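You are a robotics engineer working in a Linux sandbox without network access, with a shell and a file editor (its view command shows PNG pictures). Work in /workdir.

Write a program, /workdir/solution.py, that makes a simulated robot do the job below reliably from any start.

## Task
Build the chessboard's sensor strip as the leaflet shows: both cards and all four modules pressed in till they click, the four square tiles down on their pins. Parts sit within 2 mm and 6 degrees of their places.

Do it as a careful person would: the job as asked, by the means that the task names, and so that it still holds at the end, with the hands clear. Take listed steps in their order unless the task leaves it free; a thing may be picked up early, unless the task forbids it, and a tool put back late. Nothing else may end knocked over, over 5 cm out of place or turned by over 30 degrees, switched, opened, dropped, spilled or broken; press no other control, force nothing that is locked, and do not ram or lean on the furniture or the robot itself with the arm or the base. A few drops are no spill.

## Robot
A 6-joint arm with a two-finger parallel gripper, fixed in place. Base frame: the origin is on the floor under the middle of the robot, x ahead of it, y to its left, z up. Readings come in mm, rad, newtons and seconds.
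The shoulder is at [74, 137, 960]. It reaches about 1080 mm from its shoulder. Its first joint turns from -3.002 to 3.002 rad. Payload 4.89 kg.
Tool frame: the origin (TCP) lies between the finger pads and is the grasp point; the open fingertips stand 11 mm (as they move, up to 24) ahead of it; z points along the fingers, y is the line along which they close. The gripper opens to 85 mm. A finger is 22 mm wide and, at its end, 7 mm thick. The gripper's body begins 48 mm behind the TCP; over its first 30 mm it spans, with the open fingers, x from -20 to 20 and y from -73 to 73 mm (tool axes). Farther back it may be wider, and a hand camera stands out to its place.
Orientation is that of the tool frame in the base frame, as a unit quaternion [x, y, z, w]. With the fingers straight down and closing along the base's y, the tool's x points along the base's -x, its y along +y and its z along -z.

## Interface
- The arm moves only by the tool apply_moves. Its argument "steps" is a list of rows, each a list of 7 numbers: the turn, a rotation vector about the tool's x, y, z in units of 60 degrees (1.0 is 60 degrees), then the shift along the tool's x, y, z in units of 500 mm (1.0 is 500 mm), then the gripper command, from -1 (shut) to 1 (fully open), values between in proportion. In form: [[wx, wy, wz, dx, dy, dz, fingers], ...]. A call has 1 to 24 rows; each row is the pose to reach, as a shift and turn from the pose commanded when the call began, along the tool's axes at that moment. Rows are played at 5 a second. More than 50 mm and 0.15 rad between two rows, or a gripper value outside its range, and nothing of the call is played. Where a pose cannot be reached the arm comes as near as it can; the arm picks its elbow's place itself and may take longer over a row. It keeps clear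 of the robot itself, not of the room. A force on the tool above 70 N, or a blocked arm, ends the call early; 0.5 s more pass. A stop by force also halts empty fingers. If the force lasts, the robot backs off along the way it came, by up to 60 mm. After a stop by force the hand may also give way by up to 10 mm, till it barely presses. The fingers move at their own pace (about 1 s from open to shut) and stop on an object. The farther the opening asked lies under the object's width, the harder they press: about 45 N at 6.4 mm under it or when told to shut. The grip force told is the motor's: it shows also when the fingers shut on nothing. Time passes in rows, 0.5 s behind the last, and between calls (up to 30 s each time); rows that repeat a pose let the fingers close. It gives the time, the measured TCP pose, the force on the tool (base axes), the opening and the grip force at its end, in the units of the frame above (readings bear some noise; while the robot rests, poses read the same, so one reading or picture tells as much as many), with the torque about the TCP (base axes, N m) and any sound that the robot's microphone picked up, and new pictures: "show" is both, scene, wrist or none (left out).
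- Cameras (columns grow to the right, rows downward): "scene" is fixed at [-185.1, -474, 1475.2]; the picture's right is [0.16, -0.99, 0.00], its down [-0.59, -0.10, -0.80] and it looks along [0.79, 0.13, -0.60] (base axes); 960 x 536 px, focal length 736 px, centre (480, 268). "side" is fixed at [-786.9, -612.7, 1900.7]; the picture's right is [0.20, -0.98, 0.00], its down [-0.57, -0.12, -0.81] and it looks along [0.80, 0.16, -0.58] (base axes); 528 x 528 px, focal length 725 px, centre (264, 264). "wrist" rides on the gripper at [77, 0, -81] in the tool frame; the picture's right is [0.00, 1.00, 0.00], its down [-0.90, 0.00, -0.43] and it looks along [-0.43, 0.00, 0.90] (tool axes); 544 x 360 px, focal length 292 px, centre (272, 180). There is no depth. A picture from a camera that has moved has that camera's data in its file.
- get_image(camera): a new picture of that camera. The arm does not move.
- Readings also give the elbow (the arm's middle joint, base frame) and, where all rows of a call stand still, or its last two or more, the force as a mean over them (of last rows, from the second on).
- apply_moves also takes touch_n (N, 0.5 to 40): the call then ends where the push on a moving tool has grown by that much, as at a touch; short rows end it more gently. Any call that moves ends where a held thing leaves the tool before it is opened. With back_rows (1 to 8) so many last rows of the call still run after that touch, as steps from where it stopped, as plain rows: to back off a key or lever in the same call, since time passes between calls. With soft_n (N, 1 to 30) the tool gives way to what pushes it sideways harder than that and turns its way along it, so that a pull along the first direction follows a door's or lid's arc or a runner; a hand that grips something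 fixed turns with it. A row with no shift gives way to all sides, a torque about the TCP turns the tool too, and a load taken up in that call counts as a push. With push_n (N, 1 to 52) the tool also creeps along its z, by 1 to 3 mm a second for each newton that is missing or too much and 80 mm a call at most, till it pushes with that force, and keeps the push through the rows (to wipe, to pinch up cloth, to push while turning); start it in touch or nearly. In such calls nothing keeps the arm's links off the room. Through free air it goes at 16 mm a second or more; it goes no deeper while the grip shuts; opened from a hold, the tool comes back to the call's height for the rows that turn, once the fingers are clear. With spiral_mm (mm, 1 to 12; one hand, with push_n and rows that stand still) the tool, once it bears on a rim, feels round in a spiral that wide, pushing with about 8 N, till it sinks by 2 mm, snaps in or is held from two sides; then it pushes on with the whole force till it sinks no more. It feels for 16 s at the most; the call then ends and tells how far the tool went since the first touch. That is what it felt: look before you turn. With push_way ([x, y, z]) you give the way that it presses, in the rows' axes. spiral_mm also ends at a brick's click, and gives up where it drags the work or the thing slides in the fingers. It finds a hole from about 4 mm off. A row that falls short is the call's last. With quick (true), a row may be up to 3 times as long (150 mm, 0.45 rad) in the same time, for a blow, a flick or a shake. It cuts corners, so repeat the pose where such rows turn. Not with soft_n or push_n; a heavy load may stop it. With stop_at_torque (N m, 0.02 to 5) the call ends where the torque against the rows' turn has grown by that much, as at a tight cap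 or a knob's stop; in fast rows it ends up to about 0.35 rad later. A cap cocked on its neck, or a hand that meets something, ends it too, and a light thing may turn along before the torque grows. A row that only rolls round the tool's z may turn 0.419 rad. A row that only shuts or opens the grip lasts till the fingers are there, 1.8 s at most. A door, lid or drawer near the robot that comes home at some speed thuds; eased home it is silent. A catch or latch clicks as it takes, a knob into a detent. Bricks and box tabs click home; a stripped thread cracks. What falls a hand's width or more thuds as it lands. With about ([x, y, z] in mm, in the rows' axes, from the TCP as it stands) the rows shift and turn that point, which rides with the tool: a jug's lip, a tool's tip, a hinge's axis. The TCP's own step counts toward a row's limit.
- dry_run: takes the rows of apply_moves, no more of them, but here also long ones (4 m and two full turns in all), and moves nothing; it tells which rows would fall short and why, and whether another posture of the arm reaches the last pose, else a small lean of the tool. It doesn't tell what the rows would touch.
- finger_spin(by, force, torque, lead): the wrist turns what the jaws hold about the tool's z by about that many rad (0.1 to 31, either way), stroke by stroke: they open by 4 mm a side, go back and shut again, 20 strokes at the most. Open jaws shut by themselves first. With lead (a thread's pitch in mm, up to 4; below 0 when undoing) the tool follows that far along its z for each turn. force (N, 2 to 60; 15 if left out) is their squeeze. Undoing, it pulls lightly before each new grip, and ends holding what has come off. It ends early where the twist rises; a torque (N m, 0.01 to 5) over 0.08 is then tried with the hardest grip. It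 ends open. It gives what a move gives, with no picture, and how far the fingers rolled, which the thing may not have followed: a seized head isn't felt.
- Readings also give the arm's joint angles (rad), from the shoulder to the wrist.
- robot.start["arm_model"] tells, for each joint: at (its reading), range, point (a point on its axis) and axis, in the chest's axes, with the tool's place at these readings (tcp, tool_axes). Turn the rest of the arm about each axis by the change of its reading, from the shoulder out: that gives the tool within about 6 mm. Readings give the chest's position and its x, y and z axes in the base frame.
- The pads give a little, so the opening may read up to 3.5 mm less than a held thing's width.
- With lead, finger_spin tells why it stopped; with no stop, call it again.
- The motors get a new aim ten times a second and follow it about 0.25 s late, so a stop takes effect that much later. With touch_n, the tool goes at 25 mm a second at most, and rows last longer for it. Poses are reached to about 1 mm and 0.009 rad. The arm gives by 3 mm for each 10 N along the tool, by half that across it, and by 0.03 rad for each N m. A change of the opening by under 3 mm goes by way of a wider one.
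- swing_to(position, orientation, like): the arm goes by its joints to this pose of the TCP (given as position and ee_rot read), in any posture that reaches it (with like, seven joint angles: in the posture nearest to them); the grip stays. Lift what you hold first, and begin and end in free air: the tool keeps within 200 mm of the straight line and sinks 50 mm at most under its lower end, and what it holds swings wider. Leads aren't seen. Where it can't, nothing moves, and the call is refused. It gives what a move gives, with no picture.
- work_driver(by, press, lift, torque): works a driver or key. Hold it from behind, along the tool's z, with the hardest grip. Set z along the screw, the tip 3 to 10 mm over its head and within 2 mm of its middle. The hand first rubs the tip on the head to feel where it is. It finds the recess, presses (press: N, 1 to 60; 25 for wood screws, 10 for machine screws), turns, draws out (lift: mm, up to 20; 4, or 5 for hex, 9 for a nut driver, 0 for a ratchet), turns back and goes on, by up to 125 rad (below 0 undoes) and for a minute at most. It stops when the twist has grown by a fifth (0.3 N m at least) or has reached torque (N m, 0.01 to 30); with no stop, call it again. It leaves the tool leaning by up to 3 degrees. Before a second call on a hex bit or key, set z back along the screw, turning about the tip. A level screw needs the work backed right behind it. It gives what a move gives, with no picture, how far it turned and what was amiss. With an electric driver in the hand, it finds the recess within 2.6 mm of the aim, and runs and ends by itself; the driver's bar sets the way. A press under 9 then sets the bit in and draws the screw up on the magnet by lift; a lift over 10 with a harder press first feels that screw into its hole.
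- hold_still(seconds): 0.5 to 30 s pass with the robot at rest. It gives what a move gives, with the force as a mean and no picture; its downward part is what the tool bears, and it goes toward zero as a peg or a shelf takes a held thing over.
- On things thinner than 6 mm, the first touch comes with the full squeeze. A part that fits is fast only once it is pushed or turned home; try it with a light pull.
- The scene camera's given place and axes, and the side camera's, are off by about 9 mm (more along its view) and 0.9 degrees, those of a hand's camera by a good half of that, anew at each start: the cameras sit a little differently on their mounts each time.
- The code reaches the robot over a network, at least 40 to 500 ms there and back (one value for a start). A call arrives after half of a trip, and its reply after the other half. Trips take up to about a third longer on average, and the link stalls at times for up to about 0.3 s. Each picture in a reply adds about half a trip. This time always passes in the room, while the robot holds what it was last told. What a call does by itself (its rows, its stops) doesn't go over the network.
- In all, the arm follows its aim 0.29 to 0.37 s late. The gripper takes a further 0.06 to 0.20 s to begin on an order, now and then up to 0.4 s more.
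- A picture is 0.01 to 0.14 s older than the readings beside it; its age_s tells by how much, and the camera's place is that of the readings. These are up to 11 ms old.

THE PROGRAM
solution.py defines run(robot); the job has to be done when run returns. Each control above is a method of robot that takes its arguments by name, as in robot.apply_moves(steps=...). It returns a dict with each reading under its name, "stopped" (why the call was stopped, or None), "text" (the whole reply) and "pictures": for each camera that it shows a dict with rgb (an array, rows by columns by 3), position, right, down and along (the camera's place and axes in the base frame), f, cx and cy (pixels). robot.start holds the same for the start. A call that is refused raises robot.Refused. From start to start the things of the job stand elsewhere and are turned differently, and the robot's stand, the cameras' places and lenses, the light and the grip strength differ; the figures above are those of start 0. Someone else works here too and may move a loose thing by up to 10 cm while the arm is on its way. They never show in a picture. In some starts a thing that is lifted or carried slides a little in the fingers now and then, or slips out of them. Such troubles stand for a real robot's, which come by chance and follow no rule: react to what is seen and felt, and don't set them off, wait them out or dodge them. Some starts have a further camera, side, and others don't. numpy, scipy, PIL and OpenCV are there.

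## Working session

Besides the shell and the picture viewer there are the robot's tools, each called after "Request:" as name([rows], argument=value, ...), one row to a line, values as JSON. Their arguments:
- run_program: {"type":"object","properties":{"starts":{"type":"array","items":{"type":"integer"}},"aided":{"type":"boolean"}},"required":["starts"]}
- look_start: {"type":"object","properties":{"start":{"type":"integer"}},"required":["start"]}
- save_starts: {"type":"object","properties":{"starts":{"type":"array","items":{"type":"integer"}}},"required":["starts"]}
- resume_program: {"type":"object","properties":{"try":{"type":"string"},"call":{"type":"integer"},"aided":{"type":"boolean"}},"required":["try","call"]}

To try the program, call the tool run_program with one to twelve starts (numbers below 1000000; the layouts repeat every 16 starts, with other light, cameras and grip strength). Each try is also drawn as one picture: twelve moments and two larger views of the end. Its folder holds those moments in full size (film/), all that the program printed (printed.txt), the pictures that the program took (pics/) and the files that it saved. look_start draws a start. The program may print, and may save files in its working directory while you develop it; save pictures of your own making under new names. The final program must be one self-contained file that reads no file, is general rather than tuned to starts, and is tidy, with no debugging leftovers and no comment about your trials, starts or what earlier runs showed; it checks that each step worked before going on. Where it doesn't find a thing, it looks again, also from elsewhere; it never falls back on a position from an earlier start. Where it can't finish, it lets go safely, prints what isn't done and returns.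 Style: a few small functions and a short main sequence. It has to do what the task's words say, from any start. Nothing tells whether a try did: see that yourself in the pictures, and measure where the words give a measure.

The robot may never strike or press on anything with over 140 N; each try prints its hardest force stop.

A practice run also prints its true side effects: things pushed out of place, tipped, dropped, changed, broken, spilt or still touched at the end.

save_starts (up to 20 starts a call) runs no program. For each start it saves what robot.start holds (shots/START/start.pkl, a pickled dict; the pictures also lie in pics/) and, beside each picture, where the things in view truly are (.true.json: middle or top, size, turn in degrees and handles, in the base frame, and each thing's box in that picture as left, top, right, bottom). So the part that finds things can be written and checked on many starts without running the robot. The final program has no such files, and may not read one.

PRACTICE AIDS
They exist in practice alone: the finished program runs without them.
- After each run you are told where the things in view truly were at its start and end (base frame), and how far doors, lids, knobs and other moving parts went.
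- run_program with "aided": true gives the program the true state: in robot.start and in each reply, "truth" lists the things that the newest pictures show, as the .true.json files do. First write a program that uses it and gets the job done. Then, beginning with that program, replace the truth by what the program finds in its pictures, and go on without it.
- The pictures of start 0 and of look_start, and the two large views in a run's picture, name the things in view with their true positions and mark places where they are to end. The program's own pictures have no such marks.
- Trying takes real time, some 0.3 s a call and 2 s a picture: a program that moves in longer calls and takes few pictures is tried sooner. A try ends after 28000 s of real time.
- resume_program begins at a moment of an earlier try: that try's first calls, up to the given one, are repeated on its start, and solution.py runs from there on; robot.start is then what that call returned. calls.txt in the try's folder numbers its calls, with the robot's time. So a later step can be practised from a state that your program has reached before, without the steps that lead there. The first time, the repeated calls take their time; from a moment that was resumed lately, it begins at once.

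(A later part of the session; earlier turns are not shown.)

View /workdir/start0/pics/000_scene.png

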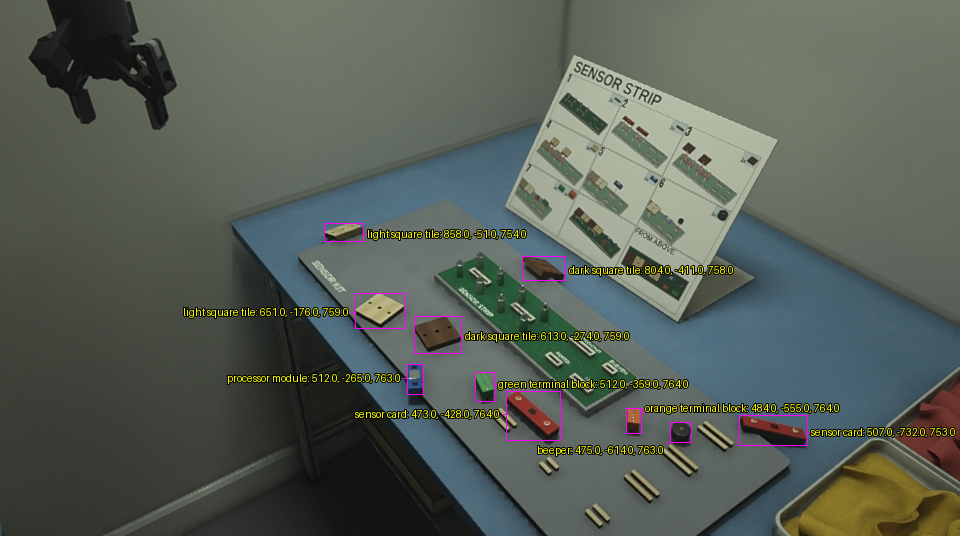

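```bash
cd /workdir; cut -c1-170 runs/016_start0/dbg.txt; cut -c1-200 runs/015_start4/dbg.txt | head -120
```

```text
above rel [ 0.5  0.7 20.3  0.1 -0.2  0.1] F [0.5, 0.1, -0.8] -0.02 heard None open 23.5 (801.0, 0.0, 1)
feel 0 rel [ 0.7 -0.1  4.6 -0.  -0.2 -0. ] F [-0.8, -1.1, 0.1] 0.0 heard None open 23.5 (786.0, 1.0, 1)
   press4 rel [ 0.8 -0.   4.4  0.1 -0.2 -0. ] F [-0.7, 0.5, 1.3] 0.0 heard None open 23.5 (785.0, 1.0, 1)
feel 4 rel [ 0.6 -0.   4.6 -0.2 -0.   4.1] F [-0.7, 1.0, 0.8] -0.04 heard None open 23.5 (786.0, 5.0, 1)
   press4 rel [ 1.  -0.5  4.3 -0.2 -0.   4.1] F [-0.9, 0.3, 0.7] -0.01 heard None open 23.5 (785.0, 5.0, 1)
feel 8 rel [-0.7  0.8  7.2 -0.1  0.1  7.7] F [0.8, -0.2, 0.7] 0.0 heard None open 23.2 (787.0, 16.0, 1)
   press4 rel [-0.9  0.5  7.2 -0.2  0.1  7.7] F [0.4, -0.1, 0.1] 0.01 heard None open 23.2 (787.0, 16.0, 1)
feel 12 rel [ 0.2  0.4  7.3  0.4 -0.2 12.3] F [-0.1, -0.5, 0.2] 0.01 heard None open 23.2 (787.0, 20.0, 1)
   press4 rel [-0.6  0.1  7.3  0.1 -0.  12.3] F [0.1, 0.1, 0.7] 0.03 heard None open 23.2 (787.0, 20.0, 1)
feel 16 rel [-0.9  0.2  7.4  0.1 -0.1 15.8] F [0.3, -0.9, 0.4] 0.04 heard None open 23.2 (787.0, 24.0, 1)
   press4 rel [-0.3  1.1  7.4  0.1 -0.1 15.8] F [-0.1, -0.7, 1.2] 0.03 heard None open 23.2 (787.0, 24.0, 1)
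feel 25 rel [ 0.   0.4  7.2  0.1 -0.1 25.1] F [-0.8, 0.1, 0.6] 0.0 heard None open 23.2 (787.0, 33.0, 1)
   press4 rel [-0.3  0.1  7.2  0.1 -0.1 25.1] F [-0.5, -0.3, 2.7] 0.0 heard None open 23.2 (786.0, 33.0, 1)
feel 40 rel [ 0.5  0.5  7.4 -0.1  0.4 40.3] F [0.0, -0.7, 0.6] 0.04 heard None open 23.2 (787.0, 48.0, 1)
   press4 rel [ 0.4  0.7  7.4 -0.1  0.5 40.3] F [0.0, -0.6, 0.4] -0.01 heard None open 23.2 (787.0, 48.0, 1)
feel -4 rel [ 0.2  0.4  6.8  0.2 -0.1 -4. ] F [-1.2, -0.1, 0.4] 0.0 heard None open 23.2 (786.0, 4.0, 1)
   press4 rel [-0.1  0.7  6.8  0.  -0.1 -4. ] F [-2.7, 0.5, 3.4] 0.02 heard None open 23.2 (786.0, 4.0, 1)
feel -8 rel [ 0.2  0.2  6.6  0.2 -0.  -8.1] F [-0.2, -0.7, 1.4] -0.02 heard None open 23.2 (786.0, 0.0, 1)
   press4 rel [ 0.3  0.1  6.4 -0.  -0.2 -8.1] F [-1.6, -0.4, 0.2] 0.02 heard None open 23.2 (786.0, 0.0, 1)
feel -12 rel [  0.4  -0.4   6.5  -0.    0.  -12.1] F [-0.1, -1.5, 0.5] 0.02 heard None open 23.2 (786.0, -4.0, 1)
   press4 rel [  0.3  -1.3   6.1  -0.1  -0.1 -12.1] F [-1.9, -1.9, 1.4] -0.03 heard None open 23.2 (786.0, -4.0, 1)
feel 0 rel [ 0.7 -0.4  6.6 -0.2 -0.   0.1] F [-1.1, 0.6, 0.7] 0.0 heard None open 23.2 (786.0, 8.0, 1)
   press4 rel [ 0.8 -0.2  6.6 -0.3  0.   0.1] F [-2.5, 0.9, 1.6] 0.0 heard None open 23.2 (786.0, 8.0, 1)
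feel 8 rel [ 0.7  0.4  7.2  0.3 -0.2  7.8] F [-0.7, -0.4, 1.0] 0.01 heard None open 23.2 (787.0, 16.0, 1)
   press4 rel [ 0.8 -0.3  6.7  0.3 -0.2  7.8] F [0.5, 1.4, 2.3] 0.0 heard None open 23.2 (786.0, 16.0, 1)
   opened rel [ 0.6 -0.5  5.9  0.3 -0.2  7.8] F [-0.1, -0.7, 0.4] 0.03 heard None open 39.3 (782.0, 0.0, 0)
   risen rel [ 0.9  0.7 30.6  0.3 -0.2  7.8] F [0.1, 0.6, 0.3] -0.02 heard None open 39.3 (782.0, 0.0, 0)
   on top True 1
   pressed rel [ 0.2 -1.  17.7 -0.1 -0.2 -0.4] F [0.2, 0.2, -0.2] 0.03 heard None open 0.0 (781.0, 0.0, 0)
   regrip rel [-0.5 -0.7  0.6  0.   0.1  0.2] F [-1.0, 1.1, 1.2] 0.06 heard None open 23.6 (781.0, 0.0, 0)
   pull 4 True rel [-0.6 -0.5  1.5  0.2  0.2  0.1] F [0.6, 0.2, 2.3] 0.0 heard pop open 23.6 (782.0, 0.0, 0)
   pull 8 False rel [ 1.  -0.2 14.6  0.1  0.2  0.1] F [0.3, 0.8, -0.5] -0.02 heard None open 23.6 (795.0, 0.0, 0)
feel 12 rel [-0.5 -0.9  5.5 -0.2 -0.2 11.9] F [-0.9, -0.4, 1.2] 0.01 heard None open 23.6 (786.0, 12.0, 0)
   press4 rel [-0.1 -0.7  5.3 -0.2 -0.2 11.9] F [-1.2, 1.2, 3.1] -0.02 heard None open 23.6 (786.0, 12.0, 0)
   opened rel [ 0.2 -0.8  5.5 -0.2 -0.2 11.9] F [-0.6, 0.1, 0.3] 0.02 heard None open 39.1 (782.0, 1.0, 0)
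   risen rel [ 0.   0.2 30.6 -0.2 -0.2 11.9] F [-0.3, -0.3, 0.5] -0.01 heard None open 39.1 (782.0, 1.0, 0)
   on top True 2
   pressed rel [-0.2 -1.2 17.8  0.  -0.5 -0.3] F [-0.8, 0.1, 1.0] 0.01 heard None open 0.0 (781.0, 1.0, 0)
   regrip rel [-0.7 -0.4  0.5  0.1  0.1 -0.2] F [-0.7, 1.0, 1.1] 0.06 heard None open 23.7 (781.0, 1.0, 0)
   pull 4 True rel [-0.5 -0.7  1.5  0.1  0.1 -0.3] F [0.6, 0.8, 1.2] 0.0 heard pop open 23.7 (782.0, 1.0, 0)
   pull 8 False rel [-0.5 -0.9 13.8  0.1 -0.  -0.3] F [-0.3, 0.4, -0.7] 0.02 heard None open 23.7 (794.0, 1.0, 0)
feel -6 rel [ 0.2  0.   4.7 -0.   0.  -6. ] F [0.0, 0.8, 0.5] 0.01 heard None open 23.7 (786.0, -6.0, 0)
   press4 rel [-0.  -0.   4.5 -0.1  0.2 -5.9] F [-0.2, 2.7, 1.6] 0.02 heard None open 23.7 (785.0, -6.0, 0)
   opened rel [ 0.2  0.   4.8 -0.   0.  -6. ] F [-0.3, 0.2, 0.0] 0.0 heard None open 39.0 (782.0, 0.0, 0)
   risen rel [ 0.1 -0.3 29.2  0.1  0.1 -6. ] F [-1.0, 0.0, 0.1] 0.01 heard None open 39.0 (782.0, 0.0, 0)
   on top True 3
   pressed rel [ 1.6  0.3 17.9  0.  -0.1  0.4] F [0.6, -0.9, 0.4] -0.03 heard None open 0.0 (781.0, 0.0, 0)
   regrip rel [-0.  -0.6  0.4 -0.1 -0.2 -0.1] F [-1.7, 1.8, 1.3] -0.02 heard None open 23.6 (781.0, -1.0, 0)
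   pull 4 True rel [-0.2 -0.2  1.2 -0.2 -0.1 -0.1] F [-0.3, 0.9, 2.3] 0.01 heard pop open 23.6 (782.0, 0.0, 0)
   pull 8 False rel [-0.2  0.5 13.8 -0.2 -0.1 -0.1] F [0.7, -0.4, -0.1] 0.0 heard None open 23.6 (794.0, -1.0, 0)
feel 0 rel [-0.2 -0.4 -0.2 -0.2 -0.1 -0. ] F [0.5, -0.4, -1.7] 0.01 heard snap open 23.6 (781.0, 0.0, 0)
   press4 rel [-0.2 -0.3 -0.2 -0.3 -0.2 -0. ] F [-4.9, 1.4, 1.4] 0.0 heard None open 23.6 (781.0, 0.0, 0)
   opened rel [-0.1 -0.3 -0.2 -0.3 -0.2 -0. ] F [0.5, 0.2, 0.2] 0.0 heard None open 39.2 (781.0, 0.0, 0)
   risen rel [-0.4  0.6 24.  -0.3 -0.2 -0. ] F [0.1, 0.6, -0.2] -0.02 heard None open 39.2 (781.0, 0.0, 0)
   on top True 4
   pressed rel [-1.2 -1.7 16.8  0.1  0.1 -0.4] F [-1.1, -0.3, 0.4] -0.02 heard None open 0.0 (781.0, 1.0, 0)
   regrip rel [ 0.9 -0.4  0.7 -0.3 -0.3  0.1] F [-0.9, 1.3, 0.5] -0.04 heard None open 23.5 (781.0, 1.0, 0)
   pull 4 True rel [ 1.2 -0.1  1.7 -0.1 -0.3  0.1] F [-0.4, 1.0, 2.2] -0.01 heard pop open 23.5 (782.0, 1.0, 0)
   pull 8 False rel [ 1.2  0.5 14.8 -0.1 -0.3  0.1] F [0.2, 0.1, -0.4] 0.0 heard None open 23.5 (795.0, 1.0, 0)
[10 18] cal [ 0.2 -0.4 -5.3  0.  -0.5  0.4] [ 687.3 -367.3  754.2] [89. 87. 89. 88.]
[26 41] survey 25.6 2 lig:2.4(-225,-161,3) lig:2.1(-285,-56,4) dar:2.2(-101,-168,1) dar:2.1(-385,109,3) pro:1.8(371,105,12) gre:1.5(141,-43,13) ora:1.6(109,-182,-5) sen:2.0(36,-103,11) sen:2.2(352,-10
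[30 73] == examine sensor card 2.21 [ 352. -109.   12.] tilt 0 ERR [-0.3  0.5  0.1  0.2  0. ] 0
[31 73]   plan 12.1 final w 20 35 lean 4 4 tip [ 0.5 -0.   4.2]
[33 92]     feel False  [0.4, -0.6, -0.1]
[34 93]   took 19.9 [-1.  -0.   0.9 -0.   0.2  0. ]
[35 97]   in hand [-0.2  0.  -0.1] 0.0 ERR [ 0.3  0.   0.4 -0.  -0.9] 1
[35 97]   carrier True [0.64, -0.59, 0.01]
[37 102]     feel True [-0.7  0.3  7.3  0.1 -0.2  0.2] [0.8, -0.2, 0.1]
[38 102]   heard snap
[39 105]     press 12 [-0.5  0.1  0.8  0.3 -0.   0.2] [2.0, -2.0, 3.7]
[41 108]     press 15 [-0.5  0.1  0.8  0.3 -0.   0.2] [2.5, -2.4, 3.2]
[43 112]   seated True [119. 120.  65.  54.] ERR [-0.8  0.2  0.1 -0.1 -1. ] 1
[47 121] == examine sensor card 2.23 [  36. -103.   12.] tilt 0 ERR [0.3 1.1 0.  0.1 0. ] 0
[48 121]   plan 17.5 final w 20 35 lean 4 4 tip [ 0.5 -0.   4.2]
[50 145]     feel False  [-0.8, -0.3, 0.7]
[51 147]   took 19.9 [ 0.6 -0.   0.2 -0.  -0.1  0. ]
[52 149]   in hand [-0.1  0.  -0. ] 0.0 ERR [-0.2  0.2  0.4 -0.1 -1.9] 2
[52 149]   carrier True [-0.12, 0.27, 0.02]
[54 154]     feel True [-0.1  0.2  5.5 -0.1  0.   0. ] [-0.6, -0.4, -0.6]
[55 154]   heard snap
[56 157]     press 12 [-0.4  0.2  0.6 -0.2  0.1  0. ] [-0.9, 0.8, 2.8]
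[58 160]     press 15 [-0.3  0.2  0.5 -0.2  0.1  0. ] [-0.9, 1.2, 2.3]
[60 163]   seated True [118. 118.  67.  56.] ERR [-0.   0.8  0.1 -0.1 -1. ] 1
[64 172] == examine dark square tile 2.07 [-101. -168.    1.] tilt 19 ERR [-0.   0.4  0.2  0.2  0.7] 18
[65 172]   plan 20.0 final w 53 68 lean 15 4 tip [ 0.2 -0.   2.8]
[67 200]     feel False  [0.9, 0.5, 0.6]
[68 202]   took 52.6 [ 0.3  0.  -0.1 -0.   0.1  0. ]
[69 206]   in hand [-0.9 -0.   0.6] 0.2 ERR [ 0.5  0.7  0.1 -0.2 -0.8] 1
[69 206]   carrier True [0.0, -0.26, 0.04]
[71 212]     feel True [-0.3  0.1  0.2 -0.2 -0.2 -0.1] [0.5, 0.3, 0.4]
[73 215]     press 6 [-0.2  0.2  0.1 -0.2 -0.2 -0.1] [-0.1, 0.4, 2.3]
[75 218]   seated True [101.  85.  33.  24.] ERR [ 0.3  0.4  0.5 -0.1  0. ] 0
[79 226] == examine dark square tile 2.09 [-386.  110.    3.] tilt 21 ERR [-0.1  0.5  0.1  0.3 -0.1] 21
[80 226]   plan 1.4 final w 53 68 lean 25 28 tip [ 6.9 -0.   3. ]
[82 234]     feel False  [0.0, 0.3, 0.1]
[83 236]   took 52.8 [ 0.2  0.   0.4 -0.   0.1 -0. ]
[84 240]   in hand [-0.1  0.  -0.1] -0.1 ERR [ 0.3 -0.1  0.8 -0.1 -0.7] 1
[84 240]   carrier True [0.0, 0.27, -0.04]
[86 244]     feel True [ 0.4  0.1  7.2  0.  -0.3  0. ] [-0.3, -0.5, -0.4]
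[87 244]   spiral ['the tool went since the first touch: [-1.1, 1.9, -1.0]']
[88 263]     press 8 [-0.4 -2.8 -0.3 -0.   1.2  0.8] [11.2, -2.9, 1.8]
[90 266]     press 6 [-0.1 -3.1 -0.2 -0.1  1.1  0.8] [9.0, -1.7, -0.7]
[92 271]   seated True [37. 29. 12. 22.] ERR [ 2.1 -2.1  0.5 -0.1  0. ] 0
[96 279] == examine light square tile 2.19 [-226. -161.    3.] tilt 21 ERR [0.4 1.  0.4 0.4 0.1] 21
[97 279]   plan 9.1 final w 53 68 lean 18 4 tip [-0.2  0.   1.5]
[99 296]     feel False  [0.7, 0.5, 0.0]
[100 298]   took 52.5 [ 0.4 -0.   0.2 -0.   0.1  0. ]
[101 301]   in hand [-0.4  0.  -0.2] 0.0 ERR [ 0.4  0.2  0.8 -0.2  0.1] 0
[101 301]   carrier True [-0.15, -2.84, 0.41]
[103 307]     feel True [ 0.2 -0.5  0.6 -0.2 -0.  -0.1] [0.2, -0.2, 0.5]
[105 310]     press 6 [ 0.2 -0.5  0.5 -0.1 -0.1 -0.1] [-0.2, 0.8, 2.9]
[107 313]   seated True [77. 81. 33. 38.] ERR [-0.   0.6  0.5  0.3  0. ] 0
[111 323] == examine light square tile 2.4 [-286.  -56.    5.] tilt 0 ERR [0.1 0.4 0.  0.3 0. ] 0
[112 323]   plan 7.7 final w 53 68 lean 0 0 tip [ 0.  -0.   2.8]
[114 339]     feel False  [0.5, 0.4, -0.2]
[115 340]   took 52.7 [-0.4  0.   0.  -0.  -0.2 -0. ]
[116 344]   in hand [-0.4  0.  -0.2] 0.1 ERR [-0.1 -0.3  0.1  0.4  0.2] 0
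[116 344]   carrier True [-0.09, 0.24, 0.02]
[118 349]     feel True [ 0.1 -0.   0.4 -0.1  0.1  0. ] [0.0, 0.6, 0.3]
[120 352]     press 6 [-0.1  0.1  0.4 -0.1 -0.2  0.2] [-2.1, -1.9, 0.8]
[122 356]   seated True [85. 87. 28. 32.] ERR [-0.7 -0.3  0.5  0.3  0. ] 0
[126 366] == examine processor module 1.87 [371. 106.  11.] tilt 0 ERR [ 0.2  0.9  0.3 -0.1  0. ] 0
[127 366]   plan 14.3 final w 20 35 lean 0 0 tip [ 0. -0.  4.]
[129 387]     feel False  [-0.2, 0.0, -0.3]
[130 389]   took 20.1 [-0.3  0.  -0.   0.  -0.  -0. ]
[131 394]   in hand [0.1 0.  0.1] -0.0 ERR [-0.5  0.  -0.2  0.3  0.3] 0
[131 394]   carrier True [0.07, 0.56, -0.0]
[133 399]     feel True [-0.3 -0.5  5.2 -0.   0.3  0.1] [0.5, -0.8, -0.3]
[134 399]   heard snap
[135 402]     press 12 [-0.1 -0.5  0.  -0.2  0.1 -0.1] [-1.6, -1.8, 3.6]
[137 405]     press 15 [-0.  -0.4  0.  -0.2  0.1 -0.1] [-0.6, -2.5, 2.0]
[139 409]   seated True [100.  96.  48.  46.] ERR [ 0.4  0.3 -0.2  0.3  0. ] 0
[149 434]   blade 20 0.56 [19, 19, 19]
[149 434] == examine beeper 2.17 [-50. -76.  12.] tilt 0 ERR [ 67.9  33.8   0.9  36.4 -29. ] 29
[150 434]   plan 120.2 rest w 24 39 lean 0 0 tip [ 0.  -0.   4.9]
[151 467] TROUBLE it has been moved
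[168 490] survey 5.0 2 gre:1.5(141,-43,13) ora:1.6(109,-182,-5) bee:2.1(20,-100,11)
[172 501] == examine beeper 2.01 [  20. -100.   11.] tilt 29 ERR [ 0.   1.   0.4 -3.2 -0.3] 29
[173 501]   plan 22.6 final w 24 39 lean 25 4 tip [ 0.  -0.2  8.6]
[175 534]     feel False  [0.3, 0.6, -0.9]
[176 536]   took 23.4 [-0.1  0.  -0.1 -0.   0.1 -0. ]
[177 539]   in hand [-1.7 -0.   2.7] -0.0 ERR [ 1.  -1.9 -2.3 -2.7 -1. ] 1
[177 539]   carrier True [-0.67, -0.19, -0.0]
[179 544]     feel True [ 0.   0.2  3.5  0.   0.  -0. ] [0.0, -0.3, 1.1]
[181 547]     press 12 [ 0.6  0.2  3.7  0.1 -0.1 -0. ] [-0.3, -0.1, 1.4]
[182 547]   heard snap
[183 550]     press 25 [-0.7 -2.5 -4.3 -0.4  0.2 -0.3] [2.1, -4.9, 3.0]
[185 553]     press 15 [-0.7 -2.5 -4.3 -0.4  0.2 -0.3] [2.8, -5.0, 3.4]
[187 557]   seated True [107.  79.  27.  19.] ERR [ 0.3  1.  -0.4 -3.7  0. ] 0
[191 566] == examine orange terminal block 1.7 [ 109. -181.   -6.] tilt 90 ERR [0.5 1.  0.2 0.  0.4] 90
[192 566]   plan 2.6 rest w 24 39 lean 46 44 tip [ 0.   1.  14.7]
[194 577]     feel False  [-0.2, 0.2, -0.2]
[195 579]   took 23.9 [ 0.6  0.  -0.1  0.   0.1 -0. ]
[196 583]   in hand [0.1 0.  0.1] -0.0 ERR [ 0.3 -0.1  0.3 -0.1 -0.7] 1
[198 588]     feel True  [-0.5, -0.1, 0.7]
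[204 599] == examine orange terminal block 1.94 [ -80. -120.   14.] tilt 0 ERR [ 0.   0.2  0.6 -0.3  0. ] 0
[205 599]   plan 9.6 final w 16 31 lean 0 0 tip [0.  0.  6.4]
[208 621]     feel False  [0.2, -0.8, -0.1]
[209 623]   took 16.0 [ 0.5 -0.   0.3 -0.   0.1  0. ]
[210 625]   in hand [-0.  0. -0.] 0.0 ERR [ 0.7  0.3 -0.3  0.3 -1. ] 1
[210 625]   carrier True [0.67, 0.08, -0.04]
[212 630]     feel True [-0.3  0.1  4.1 -0.   0.  -0. ] [0.2, -0.6, 0.7]
[213 630]   heard snap
[214 634]     press 12 [-0.3 -0.1  0.4 -0.3 -0.  -0. ] [-0.1, 0.9, 2.7]
[216 636]     press 15 [-0.3 -0.   0.4 -0.1  0.1 -0. ] [0.5, 0.1, 2.3]
[218 640]   seated True [87. 83. 46. 50.] ERR [ 0.1 -0.  -0.   0.3  0. ] 0
[222 649] == examine green terminal block 1.63 [141. -44.  14.] tilt 0 ERR [-0.2  1.   0.9 -0.2  0. ] 0
[223 649]   plan 14.8 final w 16 31 lean 0 0 tip [ 0.  -0.   6.4]
[225 671]     feel False  [0.1, -0.5, -0.3]
[226 673]   took 16.1 [ 0.1 -0.   0.3 -0.  -0.   0. ]
[227 676]   in hand [-0. -0. -0.] 0.0 ERR [ 0.5  0.7  0.1  0.4 -0.8] 1
[227 676]   carrier True [-0.07, -0.08, -0.05]
[229 678]   heard snap
[229 681]     feel True [ 0.5 -0.   0.8 -0.  -0.1  0.1] [-1.1, 0.0, -3.1]
[231 684]     press 15 [ 0.5 -0.   0.8 -0.  -0.1  0. ] [-0.1, 0.5, 2.7]
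[233 687]   seated True [55. 46. 21. 18.] ERR [ 0.6  0.4 -0.   0.2  0. ] 0
[235 690] sag [-0.5  0.2  1.  -0.1  0.1 -0. ] [3.5 3.6 4.5 0.9 0.9 0.9] cpu 338
```

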